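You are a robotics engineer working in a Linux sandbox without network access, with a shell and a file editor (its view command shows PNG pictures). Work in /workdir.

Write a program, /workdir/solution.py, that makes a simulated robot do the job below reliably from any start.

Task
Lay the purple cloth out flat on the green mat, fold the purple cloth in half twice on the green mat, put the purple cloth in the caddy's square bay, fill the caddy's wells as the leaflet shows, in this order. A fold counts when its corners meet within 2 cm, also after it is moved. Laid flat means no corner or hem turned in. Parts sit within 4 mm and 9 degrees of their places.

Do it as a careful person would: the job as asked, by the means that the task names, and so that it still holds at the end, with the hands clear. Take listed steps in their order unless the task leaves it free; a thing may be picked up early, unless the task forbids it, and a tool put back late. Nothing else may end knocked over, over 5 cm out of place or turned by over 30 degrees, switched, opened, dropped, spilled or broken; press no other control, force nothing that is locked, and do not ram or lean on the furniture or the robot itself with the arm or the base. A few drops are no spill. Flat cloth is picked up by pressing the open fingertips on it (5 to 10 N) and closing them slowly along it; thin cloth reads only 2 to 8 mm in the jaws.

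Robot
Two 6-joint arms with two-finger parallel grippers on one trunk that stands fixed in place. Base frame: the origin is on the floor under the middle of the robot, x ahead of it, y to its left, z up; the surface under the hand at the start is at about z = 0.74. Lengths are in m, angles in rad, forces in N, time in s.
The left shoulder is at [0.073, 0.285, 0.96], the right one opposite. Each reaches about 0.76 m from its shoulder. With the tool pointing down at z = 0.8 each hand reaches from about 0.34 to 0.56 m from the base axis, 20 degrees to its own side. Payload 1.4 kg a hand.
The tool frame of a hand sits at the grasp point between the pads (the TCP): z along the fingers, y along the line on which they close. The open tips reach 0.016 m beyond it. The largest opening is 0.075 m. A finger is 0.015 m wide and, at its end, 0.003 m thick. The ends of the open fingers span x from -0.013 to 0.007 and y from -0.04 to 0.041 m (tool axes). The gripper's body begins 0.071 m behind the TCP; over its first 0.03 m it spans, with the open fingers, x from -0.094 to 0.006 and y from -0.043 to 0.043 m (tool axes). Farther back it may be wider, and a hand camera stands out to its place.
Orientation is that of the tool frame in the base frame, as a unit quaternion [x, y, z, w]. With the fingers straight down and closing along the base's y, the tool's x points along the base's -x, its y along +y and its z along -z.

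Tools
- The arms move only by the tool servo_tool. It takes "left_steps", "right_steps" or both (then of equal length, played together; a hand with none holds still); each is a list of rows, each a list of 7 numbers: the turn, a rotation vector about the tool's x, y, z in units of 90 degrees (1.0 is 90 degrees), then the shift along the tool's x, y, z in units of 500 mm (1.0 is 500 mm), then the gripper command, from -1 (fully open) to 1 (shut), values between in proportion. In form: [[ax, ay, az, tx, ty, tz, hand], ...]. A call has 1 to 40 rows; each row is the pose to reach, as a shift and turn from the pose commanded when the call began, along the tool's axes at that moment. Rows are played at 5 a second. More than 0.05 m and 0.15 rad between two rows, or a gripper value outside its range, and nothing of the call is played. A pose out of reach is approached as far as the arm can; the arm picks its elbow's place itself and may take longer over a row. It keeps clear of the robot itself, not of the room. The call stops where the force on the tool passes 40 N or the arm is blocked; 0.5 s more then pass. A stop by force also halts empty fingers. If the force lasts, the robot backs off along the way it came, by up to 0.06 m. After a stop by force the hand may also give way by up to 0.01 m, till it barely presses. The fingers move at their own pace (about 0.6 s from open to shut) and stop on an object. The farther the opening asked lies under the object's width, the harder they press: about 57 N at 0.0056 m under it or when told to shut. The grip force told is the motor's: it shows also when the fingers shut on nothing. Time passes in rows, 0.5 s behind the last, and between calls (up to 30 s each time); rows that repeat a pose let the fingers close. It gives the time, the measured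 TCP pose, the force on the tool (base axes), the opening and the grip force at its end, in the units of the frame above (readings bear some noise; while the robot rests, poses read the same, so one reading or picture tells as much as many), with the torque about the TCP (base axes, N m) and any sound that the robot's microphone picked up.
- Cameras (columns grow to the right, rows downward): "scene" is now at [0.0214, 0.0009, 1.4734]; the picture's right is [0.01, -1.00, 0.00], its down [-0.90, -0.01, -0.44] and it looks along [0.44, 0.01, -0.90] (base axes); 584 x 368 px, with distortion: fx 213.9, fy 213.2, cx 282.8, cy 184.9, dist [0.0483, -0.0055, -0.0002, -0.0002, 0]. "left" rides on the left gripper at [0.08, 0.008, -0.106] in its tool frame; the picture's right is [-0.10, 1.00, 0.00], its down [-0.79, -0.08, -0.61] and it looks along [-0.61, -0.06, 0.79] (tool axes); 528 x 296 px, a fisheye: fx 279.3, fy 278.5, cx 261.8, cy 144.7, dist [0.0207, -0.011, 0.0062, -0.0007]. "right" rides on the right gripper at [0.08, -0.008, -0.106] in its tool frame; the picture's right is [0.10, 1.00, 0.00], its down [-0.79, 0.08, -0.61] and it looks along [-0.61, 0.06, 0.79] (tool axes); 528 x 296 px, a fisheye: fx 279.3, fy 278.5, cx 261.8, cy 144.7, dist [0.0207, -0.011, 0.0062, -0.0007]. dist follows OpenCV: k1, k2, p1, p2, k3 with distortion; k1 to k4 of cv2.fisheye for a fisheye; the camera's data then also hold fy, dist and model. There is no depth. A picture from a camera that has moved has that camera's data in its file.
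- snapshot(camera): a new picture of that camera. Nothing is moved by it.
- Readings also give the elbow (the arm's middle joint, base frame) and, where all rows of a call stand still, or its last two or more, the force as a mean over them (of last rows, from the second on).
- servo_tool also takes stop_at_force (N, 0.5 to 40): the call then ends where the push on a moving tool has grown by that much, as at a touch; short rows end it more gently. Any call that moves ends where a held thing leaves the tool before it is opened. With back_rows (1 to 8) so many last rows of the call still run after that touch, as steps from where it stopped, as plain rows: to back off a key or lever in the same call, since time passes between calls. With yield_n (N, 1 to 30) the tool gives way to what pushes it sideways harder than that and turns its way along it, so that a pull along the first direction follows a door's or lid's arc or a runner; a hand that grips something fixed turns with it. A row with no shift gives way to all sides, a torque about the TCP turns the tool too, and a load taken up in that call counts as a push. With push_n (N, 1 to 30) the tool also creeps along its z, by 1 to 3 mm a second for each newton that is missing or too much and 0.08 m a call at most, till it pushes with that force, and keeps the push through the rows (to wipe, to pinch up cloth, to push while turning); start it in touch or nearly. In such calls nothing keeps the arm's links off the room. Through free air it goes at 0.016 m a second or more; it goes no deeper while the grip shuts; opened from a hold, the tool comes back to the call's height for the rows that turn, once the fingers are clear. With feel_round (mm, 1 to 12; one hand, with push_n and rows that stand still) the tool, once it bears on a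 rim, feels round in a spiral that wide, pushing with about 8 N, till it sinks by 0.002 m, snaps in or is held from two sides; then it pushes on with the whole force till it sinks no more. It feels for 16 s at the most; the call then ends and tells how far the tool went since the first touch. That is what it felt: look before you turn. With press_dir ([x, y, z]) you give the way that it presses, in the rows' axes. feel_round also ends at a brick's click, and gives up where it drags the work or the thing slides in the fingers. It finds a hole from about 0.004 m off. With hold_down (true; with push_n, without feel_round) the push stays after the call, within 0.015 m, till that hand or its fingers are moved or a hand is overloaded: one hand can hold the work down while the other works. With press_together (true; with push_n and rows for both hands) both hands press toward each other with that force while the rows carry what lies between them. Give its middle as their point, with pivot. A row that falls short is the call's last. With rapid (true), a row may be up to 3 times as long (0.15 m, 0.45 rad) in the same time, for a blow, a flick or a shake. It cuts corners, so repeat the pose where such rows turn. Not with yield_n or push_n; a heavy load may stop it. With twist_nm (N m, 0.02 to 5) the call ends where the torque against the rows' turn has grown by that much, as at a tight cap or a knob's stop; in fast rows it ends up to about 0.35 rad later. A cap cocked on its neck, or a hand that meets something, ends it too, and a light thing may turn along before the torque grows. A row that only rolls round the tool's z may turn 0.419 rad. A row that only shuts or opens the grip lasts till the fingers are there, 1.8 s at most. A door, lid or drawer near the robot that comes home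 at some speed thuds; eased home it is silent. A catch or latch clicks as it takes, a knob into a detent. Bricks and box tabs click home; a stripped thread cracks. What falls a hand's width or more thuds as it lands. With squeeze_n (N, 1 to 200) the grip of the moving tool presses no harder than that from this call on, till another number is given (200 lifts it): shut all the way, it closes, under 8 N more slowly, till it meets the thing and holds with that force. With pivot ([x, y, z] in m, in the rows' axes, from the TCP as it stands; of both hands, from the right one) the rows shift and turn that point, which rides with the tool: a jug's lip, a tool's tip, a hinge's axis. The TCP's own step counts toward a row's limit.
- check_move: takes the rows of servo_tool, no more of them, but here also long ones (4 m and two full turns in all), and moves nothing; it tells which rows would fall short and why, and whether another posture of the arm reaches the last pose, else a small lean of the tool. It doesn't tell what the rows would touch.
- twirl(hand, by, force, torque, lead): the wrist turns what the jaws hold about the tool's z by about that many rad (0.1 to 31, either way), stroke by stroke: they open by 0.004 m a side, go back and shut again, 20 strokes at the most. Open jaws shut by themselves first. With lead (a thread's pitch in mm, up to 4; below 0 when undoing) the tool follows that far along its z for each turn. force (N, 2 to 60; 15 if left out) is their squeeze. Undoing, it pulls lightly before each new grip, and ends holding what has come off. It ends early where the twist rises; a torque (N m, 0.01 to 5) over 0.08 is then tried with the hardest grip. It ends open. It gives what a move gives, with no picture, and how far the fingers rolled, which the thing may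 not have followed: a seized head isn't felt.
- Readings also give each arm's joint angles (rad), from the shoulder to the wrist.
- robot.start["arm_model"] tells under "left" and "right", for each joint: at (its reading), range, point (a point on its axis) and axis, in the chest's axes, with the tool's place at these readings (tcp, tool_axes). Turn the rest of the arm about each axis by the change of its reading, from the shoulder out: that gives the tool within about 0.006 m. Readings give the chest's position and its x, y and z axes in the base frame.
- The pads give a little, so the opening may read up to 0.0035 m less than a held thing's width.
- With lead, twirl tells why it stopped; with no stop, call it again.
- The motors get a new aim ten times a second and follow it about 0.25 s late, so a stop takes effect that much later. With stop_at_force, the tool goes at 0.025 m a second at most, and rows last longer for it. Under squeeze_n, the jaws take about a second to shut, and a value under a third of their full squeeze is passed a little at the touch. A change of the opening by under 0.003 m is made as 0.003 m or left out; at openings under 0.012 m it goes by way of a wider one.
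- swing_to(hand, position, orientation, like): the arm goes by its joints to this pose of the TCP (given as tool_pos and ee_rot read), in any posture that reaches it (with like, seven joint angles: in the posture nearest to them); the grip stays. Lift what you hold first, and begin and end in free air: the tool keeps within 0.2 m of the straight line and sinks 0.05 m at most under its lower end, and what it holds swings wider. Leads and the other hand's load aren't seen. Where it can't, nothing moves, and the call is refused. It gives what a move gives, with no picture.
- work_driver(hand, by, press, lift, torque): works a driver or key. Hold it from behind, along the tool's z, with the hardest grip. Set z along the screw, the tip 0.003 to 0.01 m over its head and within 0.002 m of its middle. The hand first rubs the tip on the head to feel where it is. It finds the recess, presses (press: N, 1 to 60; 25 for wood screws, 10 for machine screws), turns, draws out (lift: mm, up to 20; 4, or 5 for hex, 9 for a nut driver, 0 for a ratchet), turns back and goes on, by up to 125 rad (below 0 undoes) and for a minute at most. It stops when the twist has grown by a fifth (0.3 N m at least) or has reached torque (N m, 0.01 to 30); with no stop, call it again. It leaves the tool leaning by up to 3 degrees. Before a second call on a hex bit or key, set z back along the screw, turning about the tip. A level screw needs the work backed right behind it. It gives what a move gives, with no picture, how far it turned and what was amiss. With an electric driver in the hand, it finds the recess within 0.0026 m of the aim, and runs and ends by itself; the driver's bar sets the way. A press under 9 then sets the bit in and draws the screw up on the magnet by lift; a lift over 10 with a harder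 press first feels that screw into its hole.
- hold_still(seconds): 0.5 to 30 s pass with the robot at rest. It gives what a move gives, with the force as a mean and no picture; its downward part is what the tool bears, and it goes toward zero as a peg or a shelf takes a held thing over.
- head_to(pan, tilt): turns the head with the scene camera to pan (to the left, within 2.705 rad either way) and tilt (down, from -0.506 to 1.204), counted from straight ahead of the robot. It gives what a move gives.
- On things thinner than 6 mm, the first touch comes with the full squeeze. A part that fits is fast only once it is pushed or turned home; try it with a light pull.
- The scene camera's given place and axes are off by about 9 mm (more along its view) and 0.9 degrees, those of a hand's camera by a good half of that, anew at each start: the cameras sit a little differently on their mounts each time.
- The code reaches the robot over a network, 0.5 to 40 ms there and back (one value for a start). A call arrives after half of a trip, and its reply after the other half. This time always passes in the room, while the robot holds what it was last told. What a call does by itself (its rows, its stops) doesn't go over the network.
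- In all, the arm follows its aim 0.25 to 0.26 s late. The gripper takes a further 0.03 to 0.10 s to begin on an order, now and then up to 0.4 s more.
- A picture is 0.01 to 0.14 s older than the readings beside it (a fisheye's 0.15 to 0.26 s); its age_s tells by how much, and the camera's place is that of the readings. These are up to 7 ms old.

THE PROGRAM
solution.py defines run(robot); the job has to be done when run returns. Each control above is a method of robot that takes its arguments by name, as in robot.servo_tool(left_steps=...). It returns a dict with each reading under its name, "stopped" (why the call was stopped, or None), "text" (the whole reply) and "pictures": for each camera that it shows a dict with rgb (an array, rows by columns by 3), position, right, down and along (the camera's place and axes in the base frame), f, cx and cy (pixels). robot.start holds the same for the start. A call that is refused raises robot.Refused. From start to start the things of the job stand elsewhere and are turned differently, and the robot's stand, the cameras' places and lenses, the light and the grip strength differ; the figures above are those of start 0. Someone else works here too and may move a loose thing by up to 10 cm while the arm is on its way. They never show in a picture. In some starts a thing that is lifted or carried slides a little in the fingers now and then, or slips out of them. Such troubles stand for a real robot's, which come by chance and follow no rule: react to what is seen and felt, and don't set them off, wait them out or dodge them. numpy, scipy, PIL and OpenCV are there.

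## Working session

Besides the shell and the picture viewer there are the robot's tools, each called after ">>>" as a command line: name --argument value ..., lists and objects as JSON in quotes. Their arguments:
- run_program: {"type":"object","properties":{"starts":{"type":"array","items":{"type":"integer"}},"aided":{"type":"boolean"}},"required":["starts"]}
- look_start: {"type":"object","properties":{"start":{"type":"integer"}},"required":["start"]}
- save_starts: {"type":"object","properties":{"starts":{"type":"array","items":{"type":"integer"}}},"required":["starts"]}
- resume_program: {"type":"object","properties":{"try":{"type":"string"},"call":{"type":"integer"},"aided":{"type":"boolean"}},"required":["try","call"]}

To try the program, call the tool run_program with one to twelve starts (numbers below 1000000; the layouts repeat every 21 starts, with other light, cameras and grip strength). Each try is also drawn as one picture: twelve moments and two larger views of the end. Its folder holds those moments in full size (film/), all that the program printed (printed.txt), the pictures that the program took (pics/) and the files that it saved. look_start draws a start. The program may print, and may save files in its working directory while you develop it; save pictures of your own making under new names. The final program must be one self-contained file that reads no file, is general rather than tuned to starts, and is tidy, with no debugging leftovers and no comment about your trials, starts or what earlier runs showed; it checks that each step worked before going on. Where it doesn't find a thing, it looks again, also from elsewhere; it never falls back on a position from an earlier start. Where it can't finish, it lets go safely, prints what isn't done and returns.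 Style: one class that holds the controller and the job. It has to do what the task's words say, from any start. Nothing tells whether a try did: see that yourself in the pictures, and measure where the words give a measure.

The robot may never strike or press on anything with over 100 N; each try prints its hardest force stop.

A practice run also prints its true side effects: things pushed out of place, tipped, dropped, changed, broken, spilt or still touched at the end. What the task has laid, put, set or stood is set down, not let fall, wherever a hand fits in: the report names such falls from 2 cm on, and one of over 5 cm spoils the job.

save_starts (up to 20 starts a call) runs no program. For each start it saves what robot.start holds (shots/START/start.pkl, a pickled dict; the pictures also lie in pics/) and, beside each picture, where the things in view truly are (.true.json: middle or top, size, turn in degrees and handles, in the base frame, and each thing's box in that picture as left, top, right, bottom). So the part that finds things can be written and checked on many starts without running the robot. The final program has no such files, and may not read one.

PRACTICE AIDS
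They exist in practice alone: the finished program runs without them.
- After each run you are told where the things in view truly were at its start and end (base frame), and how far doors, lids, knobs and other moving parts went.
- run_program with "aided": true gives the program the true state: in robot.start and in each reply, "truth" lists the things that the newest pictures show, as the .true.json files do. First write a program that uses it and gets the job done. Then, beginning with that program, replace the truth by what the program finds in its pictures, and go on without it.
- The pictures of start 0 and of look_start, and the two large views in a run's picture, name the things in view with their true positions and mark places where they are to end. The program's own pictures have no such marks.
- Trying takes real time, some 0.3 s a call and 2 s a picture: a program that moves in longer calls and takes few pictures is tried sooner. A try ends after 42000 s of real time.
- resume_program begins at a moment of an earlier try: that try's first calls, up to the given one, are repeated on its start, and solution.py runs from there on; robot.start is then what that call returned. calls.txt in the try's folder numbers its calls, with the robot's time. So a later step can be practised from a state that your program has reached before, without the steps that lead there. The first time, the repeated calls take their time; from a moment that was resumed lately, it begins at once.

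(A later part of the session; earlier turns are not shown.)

View /workdir/view/a.png

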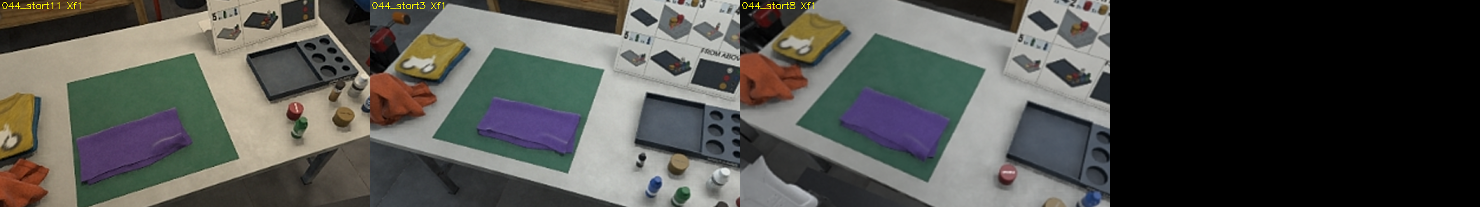

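```bash
cd /workdir; wc -l src/*.py dev/*.py; cat src/p0_head.py src/p1_geo.py
```

```text
    75 src/p0_head.py
   228 src/p1_geo.py
   352 src/p2_vis.py
   344 src/p3_ctl.py
    57 src/p3z_world.py
   309 src/p4_cloth.py
    17 dev/L.py
    56 dev/base.py
    26 dev/cl.py
    40 dev/devtools.py
    25 dev/e1.py
    26 dev/e10.py
    11 dev/e11.py
    24 dev/e12.py
     8 dev/e13.py
    15 dev/e14.py
    15 dev/e15.py
    10 dev/e16.py
    20 dev/e2.py
    12 dev/e20.py
    11 dev/e21.py
    15 dev/e22.py
    33 dev/e23.py
    26 dev/e24.py
    13 dev/e25.py
    14 dev/e26.py
     4 dev/e27.py
    16 dev/e28.py
    17 dev/e29.py
     8 dev/e3.py
    17 dev/e30.py
    16 dev/e4.py
    17 dev/e5.py
    14 dev/e6.py
    17 dev/e7.py
    17 dev/e8.py
    16 dev/e9.py
    10 dev/ed.py
    27 dev/em.py
    13 dev/fing.py
    31 dev/fing2.py
    54 dev/geo.py
    18 dev/kin0.py
     6 dev/lag.py
    18 dev/lay.py
    20 dev/lib.py
    14 dev/lint.py
    15 dev/mont.py
    43 dev/reg.py
    14 dev/show.py
    11 dev/t1.py
    13 dev/t2.py
     9 dev/t3.py
    21 dev/t4.py
    25 dev/t5.py
     9 dev/t6.py
    12 dev/t7.py
    17 dev/t8.py
     7 dev/t9.py
    85 dev/vis.py
  2433 total
"""Lay the purple cloth flat, fold it twice, stow it in the caddy and fill the caddy's wells.

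The green mat anchors the frame in which everything is measured. Each hand picture is
registered on the edges of the mat and the caddy, and these registrations keep a model of
each arm's errors up to date, so that all goals can be given as true poses.
"""
from collections import namedtuple
from contextlib import suppress
from functools import lru_cache
from itertools import combinations, product
from types import SimpleNamespace

import cv2
import numpy as np
from scipy.optimize import least_squares
from scipy.spatial.distance import cdist
from scipy.spatial.transform import Rotation

# ---- The robot -------------------------------------------------------------------------
SIDE = {"left": 1, "right": -1}
JOINT_RANGE = np.array([[-2.583, 3.019], [-1.536, 2.059], [0.035, 3.054],
                        [-1.536, 1.536], [0.035, 3.107], [-2.059, 2.059]])
JOINT_LAG = np.array([0.005, 0.016, 0.012, 0.007, 0.007, 0.006])
MOST_ROLL = 1.92
UPPER_ARM, FOREARM, WRIST_DROP = 0.264, np.array([0.245, 0.0, 0.06]), 0.074
WRIST_TO_TCP = np.array([0.0439, 0.0, 0.1663])
DOWN = np.diag([-1.0, 1.0, -1.0])
UP = np.array([0.0, 0.0, 1.0])
FULL_OPENING = 0.075
TIP = np.array([0.0, 0.0, 0.016])
# Outline of the finger on the +y side as the hand camera sees it; y counts from its pad.
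FINGER = np.array([[0.0082, 0.0221, -0.0532], [0.0072, 0.0071, -0.0141], [0.0054, 0.0033, 0.016],
                   [0.0046, 0.0007, 0.016], [-0.0052, 0.0006, 0.016], [-0.0166, 0.0003, 0.0004],
                   [-0.0393, 0.0008, -0.0276]])
# Spread of an arm's errors: joint zeros, sag of joints 2 to 5, base place and tilt, tool place and tilt.
ARM_SPREAD = np.array([0.02, 0.03, 0.03, 0.04, 0.04, 0.04, 0.003, 0.003, 0.015, 0.015,
                       0.02, 0.02, 0.01, 0.012, 0.015, 0.02, 0.002, 0.002, 0.003, 0.007, 0.007, 0.007])

# ---- The things of the job -------------------------------------------------------------
TABLE_Z, MAT_Z, MAT_HALF = 0.74, 0.741, 0.22
# The caddy's own frame: x away from the robot, y from the wells towards the square bay.
CADDY_HALF = np.array([0.0965, 0.1575])
BAY_MIDDLE, BAY_HALF, BAY_Z, WALL_Z = np.array([0.0, 0.061]), 0.0925, 0.745, 0.77
BLOCK_Z, WELL_Z = 0.766, 0.746
WELLS = np.array([[-0.060, -0.0665, 0.026], [0.002, -0.0665, 0.023], [0.060, -0.0665, 0.020],
                  [-0.068, -0.1265, 0.012], [-0.027, -0.1265, 0.014], [0.018, -0.1265, 0.016],
                  [0.066, -0.1265, 0.018]])
# The hands keep out of the room behind the caddy, where the leaflet leans.
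LEAFLET_ROOM = ([0.135, -0.3, 0], [1, 0.3, 1.02])
# The parts in the leaflet's order. `neck` is the cap's share of the width; `looks` gives, for shares
# of the height, the logarithms of red and blue over green and the brightness beside the table's.
Part = namedtuple("Part", "name well radius height neck looks")
PARTS = (
    Part("chrome paste tin", 1, 0.022, 0.040, 1, ((0.4, 0.7, 0, 0.22), (0.7, 0.8, 0, 0.22), (1, 0.75, 0.03, 0.5))),
    Part("wax tin", 0, 0.025, 0.040, 1, ((0.4, 0.17, -0.4, 0.28), (0.7, 0.17, -0.45, 0.28), (1, 0.17, -0.35, 0.62))),
    Part("alloy polish bottle", 2, 0.019, 0.085, 0.58, ((0.15, 0, -0.02, 0.6), (0.35, 0, -0.02, 0.65),
                                                        (0.54, 0, -0.02, 0.36), (0.76, 0, 0, 1.0), (1, 0, 0, 1.3))),
    Part("spoke brush", 4, 0.013, 0.075, 1, ((0.2, 0.22, -0.36, 0.33), (0.45, 0.22, -0.36, 0.36),
                                             (0.88, 0.04, -0.03, 0.2), (1, 0.06, -0.04, 0.34))),
    Part("touch-up paint bottle", 3, 0.011, 0.060, 0.58, ((0.2, 0, -0.03, 0.22), (0.56, 0, 0, 0.5),
                                                          (0.8, 0, 0, 0.24), (1, 0, 0, 0.33))),
    Part("saddle soap bottle", 6, 0.017, 0.080, 0.58, ((0.14, -0.25, -0.2, 0.3), (0.6, -0.4, -0.28, 0.3),
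                                                       (0.76, -0.45, -0.3, 0.36), (1, -0.4, -0.26, 0.52))),
    Part("visor spray bottle", 5, 0.015, 0.090, 0.58, ((0.14, -0.18, 0.3, 0.3), (0.6, -0.26, 0.42, 0.38),
                                                       (0.76, -0.35, 0.5, 0.4), (1, -0.3, 0.46, 0.54))))
CLOTH_SIDE, CLOTH_Z, RAISED_Z = 0.30, 0.745, 0.763
# In a bite at the cloth's edge, the outer fingertip comes down this far beside it.
OUTSIDE = 0.011
# A corner of the cloth's outline as seen from `eye`; `share` tells how much of a disc round it is cloth.
Corner = namedtuple("Corner", "point outward share eye")


class Trouble(Exception):
    """A step did not work out."""


# ---- Geometry --------------------------------------------------------------------------
def turn(vector):
    return Rotation.from_rotvec(vector).as_matrix()


def turn_of(matrix):
    return Rotation.from_matrix(matrix).as_rotvec()


def about_x(angle):
    c, s = np.cos(angle), np.sin(angle)
    return np.array([[1, 0, 0], [0, c, -s], [0, s, c]])


def about_y(angle):
    c, s = np.cos(angle), np.sin(angle)
    return np.array([[c, 0, s], [0, 1, 0], [-s, 0, c]])


def about_z(angle):
    c, s = np.cos(angle), np.sin(angle)
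    return np.array([[c, -s, 0], [s, c, 0], [0, 0, 1]])


def unit(vector):
    return vector / (np.linalg.norm(vector, axis=-1, keepdims=True) + 1e-12)


def wrap(angle, period=2 * np.pi):
    return (angle + period / 2) % period - period / 2


def heading(vector):
    return np.arctan2(vector[1], vector[0])


def towards(angle):
    return np.array([np.cos(angle), np.sin(angle), 0.0])


def at_height(point, z):
    return np.array([point[0], point[1], z])


def place(points, frame):
    """Points given in a frame (x, y, yaw) on the table, in the base frame."""
    return np.asarray(points, float) @ about_z(frame[2]).T + [frame[0], frame[1], 0]


def local(points, frame):
    return (np.asarray(points, float) - [frame[0], frame[1], 0]) @ about_z(frame[2])


def hem_frame(corners):
    """The frame at the middle of a hem, with y from its right to its left corner."""
    return np.r_[(corners["left"] + corners["right"])[:2] / 2, heading(corners["left"] - corners["right"]) - np.pi / 2]


def hem_spot(hand, offset, facing):
    """The spot that lies at `offset` from a hem's corner, as seen from the hem's middle (x into the cloth)."""
    x, y, _ = offset @ about_z(facing)
    return np.array([x, y + SIDE[hand] * CLOTH_SIDE / 2, 0])


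def tool_axes(facing, lean=0.0, roll=0.0):
    """Fingers down, rolled about the vertical, then leaning their tips towards `facing`."""
    return about_z(facing) @ about_y(-lean) @ about_z(roll) @ DOWN


def jaw_axes(closing, tilt=0.0, lean=0.0, flipped=False):
    """Fingers down and closing along the heading `closing`, their tips tilted that way and leaning across it."""
    return about_z(closing - np.pi / 2) @ about_x(tilt) @ about_y(-lean) @ about_z(np.pi * flipped) @ DOWN


def between(start, end, share):
    return (start[0] + share * (end[0] - start[0]),
            start[1] @ turn(share * turn_of(start[1].T @ end[1])))


def stride(start, end, length, angle):
    """How many steps of this length and this angle lie between two poses."""
    return max(np.linalg.norm(end[0] - start[0]) / length, np.linalg.norm(turn_of(start[1].T @ end[1])) / angle)


def clear_of_robot(pose):
    """Whether the wrist, the gripper, its camera and its fingertips keep off the robot's shoulder plate."""
    points = pose[0] + np.array([-WRIST_TO_TCP - TIP, [-0.044, 0, -0.1], [0.08, 0, -0.125], [0, 0, 0]]) @ pose[1].T
    return (gap_to_box(points, [-1, -0.42, 0.8], [0.15, 0.42, 0.835]) > [0.075, 0.08, 0.045, 0.04]).all()


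def arm_base(hand):
    return np.array([0.06, 0.3 * SIDE[hand], 0.96])


def bearing(hand, point):
    return heading(np.asarray(point)[:2] - arm_base(hand)[:2])


def distance(hand, point):
    return np.linalg.norm(np.asarray(point)[:2] - arm_base(hand)[:2])


def better_flipped(hand, *stations):
    """Whether the hand rolls less over these (point, closing heading) pairs when it is turned half round."""
    rolls = np.unwrap([closing - np.pi / 2 - bearing(hand, point) for point, closing in stations])
    return abs(wrap((rolls.min() + rolls.max()) / 2)) > np.pi / 2


def forward(hand, q):
    """The TCP's place and axes, and a point and the direction of each joint's axis."""
    side, base = SIDE[hand], arm_base(hand)
    axes = about_z(-side * q[0])
    point = base + axes @ [0.02, 0, 0]
    joints = [(base, -side * UP), (point, axes[:, 1])]
    axes = axes @ about_y(q[1])
    point = point + axes @ [0, 0, UPPER_ARM]
    joints.append((point, axes[:, 1]))
    axes = axes @ about_y(q[2] - np.pi / 2)
    point = point + axes @ FOREARM
    joints.append((point, axes[:, 1]))
    axes = axes @ about_y(q[3] - np.pi / 2)
    point = point - WRIST_DROP * axes[:, 2]
    joints.append((point, side * axes[:, 0]))
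    axes = axes @ about_x(side * (q[4] - np.pi / 2))
    joints.append((point, side * axes[:, 2]))
    axes = axes @ about_z(side * q[5]) @ DOWN
    return point + axes @ WRIST_TO_TCP, axes, joints


def inverse(hand, pose):
    """Joint angles for a pose, and how far (rad) they stay inside the arm's reach."""
    side, forearm = SIDE[hand], np.linalg.norm(FOREARM)
    wrist = pose[0] - pose[1] @ WRIST_TO_TCP - arm_base(hand)
    swing = heading(wrist)
    m = about_z(-swing) @ pose[1] @ DOWN
    pitch, yaw, roll = np.arctan2(m[0, 2], m[2, 2]), np.arcsin(-m[1, 2]), np.arctan2(m[1, 0], m[1, 1])
    out = np.hypot(wrist[0], wrist[1]) - 0.02 + WRIST_DROP * np.sin(pitch)
    up = wrist[2] + WRIST_DROP * np.cos(pitch)
    span = np.hypot(out, up)
    bend = np.arccos(np.clip((span ** 2 - UPPER_ARM ** 2 - forearm ** 2) / (2 * UPPER_ARM * forearm), -1, 1))
    shoulder = np.arctan2(out, up) - np.arctan2(forearm * np.sin(bend), UPPER_ARM + forearm * np.cos(bend))
    elbow = bend + np.arctan2(FOREARM[2], FOREARM[0])
    q = np.array([-side * swing, shoulder, elbow, pitch + np.pi - shoulder - elbow,
                  side * yaw + np.pi / 2, side * roll])
    return q, min((q - JOINT_RANGE[:, 0]).min(), (JOINT_RANGE[:, 1] - q).min(),
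                  10 * (UPPER_ARM + forearm - span))


def true_pose(hand, q, errors, slopes=False):
    """Where the tool truly is at these readings; with `slopes` also the derivative by `errors`."""
    point, axes, joints = forward(hand, q)
    masses = [(1.2, (joints[1][0] + joints[2][0]) / 2), (1.0, (joints[2][0] + joints[3][0]) / 2),
              (0.4, joints[4][0]), (0.9, point + axes @ [-0.04, 0, -0.11])]
    load = np.zeros(6)
    for j in range(1, 5):
        lever = sum(mass * (middle - joints[j][0]) for mass, middle in masses[j - 1:])
        load[j] = 9.8 * (lever[0] * joints[j][1][1] - lever[1] * joints[j][1][0])
    point, axes, joints = forward(hand, q + errors[:6] + load * np.r_[0, errors[6:10], 0])
    tilt, base = turn(errors[13:16]), arm_base(hand)
    pose = (base + errors[10:13] + tilt @ (point + axes @ errors[16:19] - base),
            tilt @ axes @ turn(errors[19:22]))
    if not slopes:
        return pose
    by_joint = np.array([np.r_[np.cross(axis, point - origin), axis] for origin, axis in joints]).T
    by_tilt = np.array([np.r_[np.cross(axis, point - base), axis] for axis in np.eye(3)]).T
    return pose, np.c_[by_joint, (by_joint * load)[:, 1:5], np.eye(6)[:, :3], by_tilt,
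                       np.kron(np.eye(2), axes)]


def camera_on_tool(hand, shift):
    side = SIDE[hand]
    axes = Rotation.from_matrix(np.array([[-0.097 * side, 0.9953, 0.0], [-0.7877, -0.0768 * side, -0.6113],
                                          [-0.6084, -0.0593 * side, 0.7914]]).T).as_matrix()
    return np.array([0.0794, 0.0083 * side, -0.1055]) + shift[:3], turn(shift[3:]) @ axes


def compose(outer, inner):
    return outer[0] + outer[1] @ inner[0], outer[1] @ inner[1]


def nudged(pose, change):
    return pose[0] + change[:3], turn(change[3:6]) @ pose[1]


def outline(corners, step, closed=True, trim=0.0):
    """Points along a polygon's sides, and the sides' directions there."""
    corners = np.asarray(corners, float)
    points, directions = [], []
    for a, b in zip(corners, np.roll(corners, -1, 0) if closed else corners[1:]):
        length = np.linalg.norm(b - a) - 2 * trim
        count = max(1, int(length / step))
        points.append(a + (trim + (np.arange(count)[:, None] + 0.5) / count * length) * unit(b - a))
        directions.append(np.tile(unit(b - a), (count, 1)))
    return np.concatenate(points), np.concatenate(directions)



@lru_cache(maxsize=64)
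def hand_points(opening):
    """Points on the fingers, and on the rest of the hand with its camera, counted from the fingertips."""
    finger = outline(np.r_[FINGER, [[-0.06, 0.015, -0.06]]], 0.005)[0] + [0, opening / 2, 0]
    body = [outline([[x, -0.048, z], [x, 0.048, z], [back, 0.048, z], [back, -0.048, z]], 0.012)[0]
            for x, back, z in ((0.008, -0.094, -0.069), (-0.025, -0.06, -0.069), (0.01, -0.094, -0.1),
                               (0.01, -0.09, -0.135), (0, -0.085, -0.17), (0, -0.085, -0.21))]
    eye, lens = camera_on_tool("right", np.zeros(6))
    body += [outline([[-0.024, -0.022, z], [0.024, -0.022, z], [0.024, 0.022, z], [-0.024, 0.022, z]], 0.01)[0] @ lens.T + eye
             for z in (0.0, -0.015, -0.03)]
    return np.r_[finger, finger * [1, -1, 1]] - TIP, np.concatenate(body) - TIP


def gap_to_box(points, low, high):
    beyond = np.maximum(low - points, points - high)
    return np.linalg.norm(np.maximum(beyond, 0), axis=-1) + np.minimum(beyond.max(-1), 0)


def gap_to_part(points, part, foot):
    offset = points - foot
    spots = np.stack([np.hypot(offset[..., 0], offset[..., 1]), offset[..., 2]], -1)
    return np.minimum(gap_to_box(spots, [-1, -1], [part.radius, 0.78 * part.height]),
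                      gap_to_box(spots, [-1, -1], [part.radius * part.neck, part.height]))


def arm_points(hand, q):
    """Points along the middle of an arm, from the shoulder to the fingertips and the camera."""
    point, axes, joints = forward(hand, q)
    chain = [joint[0] for joint in joints[1:5]] + [point + axes @ spot for spot in ([-0.044, 0, -0.085], [0.08, 0, -0.11], TIP)]
    return outline(chain, 0.015, closed=False)[0]
```

```bash
cd /workdir; cat src/p2_vis.py
```

```text
# ---- Pictures --------------------------------------------------------------------------
def half_level(core, strength):
    """Grows the sure part of a coloured patch out to where the colour has fallen by half."""
    core = cv2.morphologyEx(core.astype(np.float32), cv2.MORPH_OPEN, np.ones((3, 3), np.uint8))
    weight = cv2.GaussianBlur(core, (0, 0), 2.5)
    level = cv2.GaussianBlur(core * strength, (0, 0), 2.5) / (weight + 1e-6)
    return ((weight > 0.03) & (strength > 0.55 * level) | (weight > 0.8)).astype(np.float32)


def make_view(picture):
    """A picture with its lens, its pose and colour measures that do not depend on the light."""
    image = cv2.GaussianBlur(picture["rgb"].astype(np.float32), (0, 0), 0.8)
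    logs, value = np.log(image + 6), image.mean(2)
    red, blue = logs[..., 0] - logs[..., 1], logs[..., 2] - logs[..., 1]
    grey = (np.abs(red) < 0.25) & (np.abs(blue) < 0.3)
    white = grey & (value >= np.percentile(value[grey], 92)) if grey.any() else ~grey
    red, blue = red - np.median(red[white]), blue - np.median(blue[white])
    colour = image / np.median(image[white], 0)
    axes = Rotation.from_matrix(np.c_[picture["right"], picture["down"], picture["along"]]).as_matrix()
    return SimpleNamespace(
        rgb=picture["rgb"], pose=(np.array(picture["position"], float), axes),
        focal=np.array([picture["f"], picture["fy"]]), centre=np.array([picture["cx"], picture["cy"]]),
        lens=np.array(picture["dist"]), fisheye=picture["model"] == "fisheye",
        red=red, blue=blue, value=value / np.median(value[white]), colour=colour,
        green=((red < -0.25) & (blue < -0.02) & (blue > red)).astype(np.float32),
        purple=half_level((red > 0.1) & (blue > 0.28) & (blue > red), colour @ np.float32([-0.5, -0.5, 1])),
        hidden=np.zeros(value.shape, np.float32))


def project(view, points, pose=None):
    eye, axes = pose or view.pose
    seen, k = (np.asarray(points, float) - eye) @ axes, view.lens
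    if view.fisheye:
        radius = np.hypot(seen[..., 0], seen[..., 1]) + 1e-12
        angle = np.arctan2(radius, seen[..., 2])
        a2 = np.minimum(angle ** 2, 2.2)
        flat = seen[..., :2] * (angle * (1 + a2 * (k[0] + a2 * (k[1] + a2 * (k[2] + a2 * k[3])))) / radius)[..., None]
    else:
        x, y = np.moveaxis(seen[..., :2] / np.maximum(seen[..., 2:], 1e-3), -1, 0)
        r2 = np.minimum(x * x + y * y, 5)
        gain = 1 + r2 * (k[0] + r2 * (k[1] + r2 * k[4]))
        flat = np.stack([x * gain + 2 * k[2] * x * y + k[3] * (r2 + 2 * x * x),
                         y * gain + k[2] * (r2 + 2 * y * y) + 2 * k[3] * x * y], -1)
    return flat * view.focal + view.centre


def rays(view, pixels):
    flat = (np.asarray(pixels, float).reshape(-1, 2) - view.centre) / view.focal
    if view.fisheye:
        flat = cv2.fisheye.undistortPoints(flat[:, None], np.eye(3), view.lens)[:, 0]
    else:
        flat = cv2.undistortPoints(flat[:, None], np.eye(3), view.lens)[:, 0]
    return unit(np.c_[flat, np.ones(len(flat))]) @ view.pose[1].T


def on_plane(view, pixels, z):
    ray = rays(view, pixels)
    return view.pose[0] + ray * ((z - view.pose[0][2]) / np.minimum(ray[:, 2], -1e-3))[:, None]


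def sample(image, pixels, outside=0):
    shape = pixels.shape[:-1]
    count = pixels.size // 2
    rows = np.resize(np.clip(pixels, -1e4, 1e4).astype(np.float32), (count // 512 + 1, 512, 2))
    values = cv2.remap(image, rows, None, cv2.INTER_LINEAR, borderMode=cv2.BORDER_CONSTANT, borderValue=outside)
    return values.reshape((-1,) + image.shape[2:])[:count].reshape(shape + image.shape[2:])


def grid(frame, xs, ys, z):
    x, y = np.meshgrid(xs, ys, indexing="ij")
    return place(np.stack([x, y, np.full_like(x, z)], -1), frame)


def image_normals(view, points, directions, pose=None):
    """Pixels and outward normals of an outline that runs anticlockwise in the picture."""
    pixels = project(view, points, pose)
    along = unit(project(view, points + 1e-4 * directions, pose) - pixels)
    return pixels, np.c_[-along[:, 1], along[:, 0]]


def find_edges(view, pixels, normals, reach, kind):
    """Looks along each normal for an edge of this kind: where it is, and whether one is there."""
    steps = np.arange(-reach - 4, reach + 4.01, 0.5)
    line = pixels[:, None] + steps[None, :, None] * normals[:, None]
    value = sample(view.value, line)
    deep, inner, outer, beyond = slice(0, -16), slice(4, -12), slice(12, -4), slice(16, None)
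    rise = value[:, 10:-6] - value[:, 6:-10]
    hidden = sample(view.hidden, line, 1) > 0
    ok = ~(hidden[:, inner] | hidden[:, outer] | hidden[:, 8:-8])
    cloth_or_mat = sample(view.green + view.purple, line) > 0.5
    if kind == "mat":
        ok &= (sample(view.green, line[:, deep]) > 0.5) & (value[:, beyond] > 1.35 * value[:, deep])
        ok &= (np.abs(sample(view.red, line[:, beyond])) < 0.15) & ~cloth_or_mat[:, beyond]
    elif kind == "rim":
        ok &= (value[:, inner] < 0.55) & (value[:, beyond] > np.maximum(1.5 * value[:, inner], 0.35))
        ok &= (np.abs(sample(view.blue, line[:, beyond])) < 0.15) & ~cloth_or_mat[:, deep]
    elif kind == "well":
        ok &= (value[:, outer] < 0.55) & (value[:, outer] > 1.25 * value[:, inner])
        ok &= np.abs(sample(view.red, line[:, inner])) < 0.3
    elif kind == "brink":
        rise = -rise
        ok &= (value[:, inner] < 0.6) & (value[:, inner] > 1.3 * value[:, outer])
        ok &= np.abs(sample(view.red, line[:, inner])) < 0.3
    elif kind == "finger":
        ok = (value[:, inner] < 0.35) & (value[:, beyond] > 1.5 * value[:, inner]) & ~cloth_or_mat[:, deep]
    elif kind == "part":
        colour = np.sqrt(sample(view.colour, line))
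        rise = np.linalg.norm(colour[:, 10:-6] - colour[:, 6:-10], axis=2)
    score = np.where(ok, rise, 0) * (1 - 0.3 * np.abs(steps[8:-8]) / reach)
    rows, best = np.arange(len(pixels)), np.clip(score.argmax(1), 1, score.shape[1] - 2)
    before, peak, after = rise[rows, best - 1], rise[rows, best], rise[rows, best + 1]
    found = (score[rows, best] > (0.015 if kind in ("well", "brink", "part") else 0.035)) & (peak >= np.maximum(before, after))
    offset = steps[8:-8][best] + found * 0.25 * (before - after) / np.minimum(before - 2 * peak + after, -1e-6)
    return pixels + offset[:, None] * normals, found


def match_edges(view, edges, reach, pose=None):
    """Model points of which the edge was found, with the pixel found and its normal."""
    matches = [(np.zeros((0, 3)), np.zeros((0, 2)), np.zeros((0, 2)))]
    for kind, points, directions in edges:
        if len(points):
            pixels, normals = image_normals(view, points, directions, pose)
            pixels, found = find_edges(view, pixels, normals, reach, kind)
            matches.append((points[found], pixels[found], normals[found]))
    return [np.concatenate(column) for column in zip(*matches)]


def mat_edges(frame):
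    corners = np.array([[1, -1, 0], [1, 1, 0], [-1, 1, 0], [-1, -1, 0]]) * MAT_HALF + MAT_Z * UP
    return [("mat", *outline(place(corners, frame), 0.012, trim=0.008))]


def caddy_edges(frame, eye, wells=range(len(WELLS))):
    """The caddy's top edges and the rims of its wells, where they show a contrast from `eye`."""
    eye, (x, y) = local(eye, frame), CADDY_HALF
    block = outline([[-x, -0.04, BLOCK_Z], [-x, -y, BLOCK_Z], [x, -y, BLOCK_Z], [x, -0.04, BLOCK_Z]], 0.01, False, 0.005)
    walls = outline([[x, -0.03, WALL_Z], [x, y, WALL_Z], [-x, y, WALL_Z], [-x, -0.03, WALL_Z]], 0.011, False, 0.005)
    edges = []
    for (points, directions), solid in ((block, True), (walls, False)):
        facing = ((eye - points) * np.cross(directions, UP)).sum(1) / (eye[2] - points[:, 2])
        edges.append(("rim", points[facing < -0.02], directions[facing < -0.02]))
        if solid:
            edges.append(("brink", points[facing > 0.15], directions[facing > 0.15]))
    angles = np.linspace(0, 2 * np.pi, 24, endpoint=False)
    spokes = np.c_[np.cos(angles), np.sin(angles), 0 * angles]
    for well in WELLS[list(wells)]:
        points = at_height(well, BLOCK_Z) + well[2] * spokes
        floor = points + (points - eye) * (BLOCK_Z - WELL_Z) / (eye[2] - BLOCK_Z)
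        dark = np.linalg.norm(floor[:, :2] - well[:2], axis=1) > well[2] + 0.003
        edges.append(("well", points[dark], np.cross(UP, spokes[dark])))
    return [(kind, place(points, frame), directions @ about_z(frame[2]).T) for kind, points, directions in edges]


def finger_edges(opening):
    edges = []
    for side in (1, -1):
        corners = (FINGER + [0, opening / 2, 0]) * [1, side, 1]
        corners = corners if opening > 0.02 else corners[:4]
        edges.append(("finger", *outline(corners[::side], 0.0025, closed=False)))
    return edges


def hand_mask(view, mount, opening):
    """The pixels that the hand's own fingers and body cover."""
    mask = np.zeros(view.value.shape, np.uint8)
    finger = np.r_[[[0.008, 0.026, -0.075], [0.008, 0.025, -0.06]], FINGER, [[-0.06, 0, -0.055], [-0.06, 0.02, -0.075]]]
    shapes = [(finger + [0, opening / 2, 0]) * [1, side, 1] for side in (1, -1)]
    shapes.append([[0.008, 0.06, -0.061], [0.008, -0.06, -0.061], [0.02, -0.06, -0.11], [0.02, 0.06, -0.11]])
    for shape in shapes:
        cv2.fillPoly(mask, [project(view, outline(shape, 0.004)[0], mount).round().astype(np.int32)], 1)
    return cv2.dilate(mask, np.ones((7, 7), np.uint8)).astype(np.float32)


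def fit_edges(view, pose_for, edges_for, spread, reaches, blur=0.4):
    """Finds the small change whose camera pose lays the model's edges on those of the picture.

    Gives the change, its information matrix and the number of edge points that agree.
    """
    change = np.zeros(len(spread))
    for reach in reaches:
        pose = pose_for(change)
        points, pixels, normals = match_edges(view, edges_for(pose[0], reach), reach, pose)

        def misfit(trial):
            across = ((project(view, points, pose_for(trial)) - pixels) * normals).sum(1)
            across = across / max(reach / 6, blur)
            return np.r_[np.sign(across) * np.sqrt(np.log1p(across ** 2)), trial / spread]

        fit = least_squares(misfit, change, x_scale=spread, max_nfev=30)
        change = fit.x
    slopes = fit.jac[:len(points)]
    return change, slopes.T @ slopes, int((np.abs(fit.fun[:len(points)]) < 1.4).sum())



def cloth_shape(view, frame, xs, ys, z):
    """The cloth's outline, area and corners within a patch of the table, or None."""
    points, step = grid(frame, xs, ys, z), xs[1] - xs[0]
    pixels = project(view, points)
    hidden = sample(view.hidden, pixels, 1) > 0
    hidden[[0, -1]] = hidden[:, [0, -1]] = True
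    mask = ((sample(view.purple, pixels) > 0.5) & ~hidden).astype(np.uint8)
    contours = cv2.findContours(mask, cv2.RETR_EXTERNAL, cv2.CHAIN_APPROX_NONE)[0]
    contour = max(contours, key=cv2.contourArea, default=None)
    if contour is None or cv2.contourArea(contour) * step ** 2 < 0.0004:
        return None
    mask = cv2.drawContours(np.zeros(mask.shape, np.float32), [contour], -1, 1, -1)
    columns, rows = contour[:, 0].T
    disc = cv2.getStructuringElement(cv2.MORPH_ELLIPSE, (2 * round(0.016 / step) + 1,) * 2).astype(np.float32)
    share = cv2.filter2D(mask, -1, disc / disc.sum())[rows, columns]
    inside = cv2.filter2D(mask[..., None] * points, -1, disc / disc.sum())[rows, columns] / share[:, None]
    free = cv2.distanceTransform((~hidden).astype(np.uint8), cv2.DIST_L2, 3)[rows, columns] * step > 0.008
    edge, corners = points[rows, columns], []
    for i in np.argsort(share):
        near = np.linalg.norm(edge - edge[i], axis=1) < 0.022
        if share[i] > 0.44:
            break
        if free[i] and share[i] <= share[near].min():
            corners.append(Corner(edge[i], unit(at_height(edge[i] - inside[i], 0)), share[i], view.pose[0]))
        free &= ~near
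    return SimpleNamespace(edge=edge, corners=corners, area=mask.sum() * step ** 2,
                           middle=points[mask > 0].mean(0), view=view)


def hem_shadow(view, a, b):
    """How clearly a step in brightness, as at a hem that lies on top, runs over the cloth from a to b."""
    share, across = np.linspace(0.1, 0.9, 30)[:, None], unit(np.cross(UP, b - a))
    offsets = np.arange(-0.012, 0.013, 0.004)
    lines = np.array([a + share * (b - a) + (first + share * (last - first) + 4 * bow * share * (1 - share)) * across
                      for first in offsets for last in offsets for bow in offsets])
    pixels = [project(view, lines + offset * across) for offset in (-0.009, -0.003, 0.003, 0.009)]
    steps = np.diff([np.log(sample(view.value, spot) + 0.02) for spot in pixels], axis=0)
    step = np.clip((steps[1] - (steps[0] + steps[2]) / 2) / 0.12, -1, 1)
    inside = cv2.erode(view.purple, np.ones((3, 3), np.uint8))
    return np.abs((step * sample(inside, pixels[0]) * sample(inside, pixels[3])).mean(1)).max()


def cloth_near(view, point, half=0.08):
    steps = np.arange(-half, half, 0.001)
    shape = cloth_shape(view, (point[0], point[1], 0), steps, steps, point[2])
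    if shape is None:
        raise Trouble("the cloth is not where it was expected")
    return shape


def corner_near(view, point, outward, within=0.035):
    """The cloth's corner that points `outward` close to `point`."""
    costs = [(np.linalg.norm(corner.point - point) + 0.2 * corner.share, corner)
             for corner in cloth_near(view, point).corners
             if corner.outward @ outward > 0.6 and np.linalg.norm(corner.point - point) < within]
    if not costs:
        raise Trouble("a corner of the cloth is not where it was expected")
    return min(costs, key=lambda entry: entry[0])[1]


def corner_at(corner, z):
    """The corner moved along its line of sight to another height."""
    ray = corner.point - corner.eye
    return corner._replace(point=corner.eye + ray * (z - corner.eye[2]) / ray[2])


def cloth_box(shape, yaw):
    """The smallest box round the cloth: its frame, its sides, and the cloth's own corners in it.

    The corners come in the order near right, near left, far left, far right.
    """
    turned = np.radians(cv2.minAreaRect(shape.edge[:, :2].astype(np.float32))[2])
    yaw += wrap(turned - yaw, np.pi / 2)
    edge = local(shape.edge, (0, 0, yaw))
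    frame = np.r_[place((edge.min(0) + edge.max(0)) / 2, (0, 0, yaw))[:2], yaw]
    corners = shape.edge[(edge[:, :2] @ [[-1, -1, 1, 1], [-1, 1, 1, -1]]).argmax(0)]
    return frame, np.ptp(edge[:, :2], axis=0), corners


def caddy_guess(view, mat):
    """The frame at which a slate-blue patch of the caddy's size stands out best from the table."""
    step, best = 0.004, (0.45, None)
    slate = ((view.value < 0.6) & (view.blue - view.red > 0.04) & (view.blue < 0.3) & (view.red > -0.25)).astype(np.float32)
    slate -= view.value > 0.65
    inner = tuple(int(size) | 1 for size in 2 * CADDY_HALF[::-1] / step)
    outer = inner[0] + 10, inner[1] + 10
    for yaw in mat[2] + np.arange(-0.6, 0.61, 0.03):
        points = grid((*place([0, -0.45, 0], mat)[:2], yaw), np.arange(-0.32, 0.32, step), np.arange(-0.45, 0.45, step), BLOCK_Z)
        patch = sample(slate, project(view, points))
        inside, whole = (cv2.boxFilter(patch, -1, size, normalize=False, borderType=cv2.BORDER_CONSTANT) for size in (inner, outer))
        score = inside / np.prod(inner) - (whole - inside) / (np.prod(outer) - np.prod(inner))
        if score.max() > best[0]:
            best = score.max(), np.r_[points.reshape(-1, 3)[score.argmax(), :2], yaw]
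    return best[1]


def part_radius(part, share):
    return part.radius * np.interp(share, [0.72, 0.82], [1, part.neck])


def part_misfit(view, part, feet):
    """For each of these places of its foot, how badly the part's colours and outline fit the picture (0 to 1)."""
    front = unit((view.pose[0] - feet) * [1, 1, 0])
    image = np.dstack([view.red, view.blue, np.log(view.value + 0.02), 1 - view.hidden])

    def seen(spots):
        share, radius, angle = np.array(spots, float).T[..., None, None]
        points = feet + radius * (np.cos(angle) * front + np.sin(angle) * np.cross(UP, front)) + share * part.height * UP
        return sample(image, project(view, points))

    colours = seen([(share, part_radius(part, share) * (0.55 if share == 1 else 1), angle * (2.6 if share == 1 else 1))
                    for share, *_ in part.looks for angle in (-0.9, -0.3, 0.3, 0.9)])
    expected = np.repeat(part.looks, 4, 0)[:, None, 1:]
    tolerance = 0.05 + 0.33 * np.hypot(expected[..., 0], expected[..., 1])
    shade = colours[..., 2] - np.log(expected[..., 2])
    shade -= np.clip(np.median(shade, 0), -0.7, 0.1)
    extreme = (expected[..., 2] == expected[..., 2].max()) * 1.0 - (expected[..., 2] == expected[..., 2].min())
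    misfit = (((colours[..., :2] - expected[..., :2]) ** 2).sum(2) / tolerance ** 2
              + (shade / np.where(shade * extreme > 0, 0.6, 0.2)) ** 2)
    inside = np.where(colours[..., 3] < 0.5, 0.45, misfit / (misfit + 3)).mean(0)
    rim = [(share, side * np.pi / 2) for share in (0.1, 0.3, 0.55, 0.7) for side in (1, -1)]
    rim += [(0, angle) for angle in (-0.8, 0, 0.8)] + [(1, angle) for angle in (-2.4, -1.6, 1.6, 2.4, np.pi)]
    inner, outer = (seen([(share, part_radius(part, share) + step, angle) for share, angle in rim]) for step in (-0.0035, 0.003))
    contrast = ((inner - outer)[..., :3] ** 2).sum(2) / 0.12 ** 2
    return 0.6 * inside + 0.4 * np.where(inner[..., 3] * outer[..., 3] < 0.5, 0.4, 1 / (1 + contrast)).mean(0)


def part_edges(part, eye):
    """The outline of a part that stands at the origin, as seen from `eye`."""
    front, edges = heading(eye), []
    for share, reach in ((0, 1.4), (1, np.pi)):
        radius = part_radius(part, share)
        spokes = np.array([towards(front + angle) for angle in np.linspace(-reach, reach, int(reach * radius / 0.0013))])
        edges.append(("part", share * part.height * UP + radius * spokes, np.cross(UP, spokes)))
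    shares = np.arange(0.002, part.height, 0.002) / part.height
    shares = shares[(part.neck == 1) | (shares < 0.71) | (shares > 0.88)]
    for side in (1, -1):
        spoke = towards(front + side * np.arccos(min(part.radius / np.hypot(*eye[:2]), 1)))
        points = np.outer(part_radius(part, shares), spoke) + np.outer(shares * part.height, UP)
        edges.append(("part", points, np.tile(UP, (len(points), 1))))
    return edges


def fit_part(view, part, pose, spread, reach=0.005):
    """Moves the part's pose (foot and axes) onto its outline. Also gives the share of the outline that fits."""
    def camera_for(change):
        foot, axes = compose(pose, nudged((np.zeros(3), np.eye(3)), change))
        return axes.T @ (view.pose[0] - foot), axes.T @ view.pose[1]

    pixels = reach * view.focal[0] / np.linalg.norm(view.pose[0] - pose[0])
    change, _, count = fit_edges(view, camera_for, lambda eye, reach: part_edges(part, eye), np.array(spread),
                                 np.geomspace(max(pixels, 3), 3, 3).round(), 0.8)
    camera = camera_for(change)
    points = np.concatenate([edge[1] for edge in part_edges(part, camera[0])])
    visible = (sample(view.hidden, project(view, points, camera), 1) == 0).sum()
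    return compose(pose, nudged((np.zeros(3), np.eye(3)), change)), count / max(visible, 20)
```

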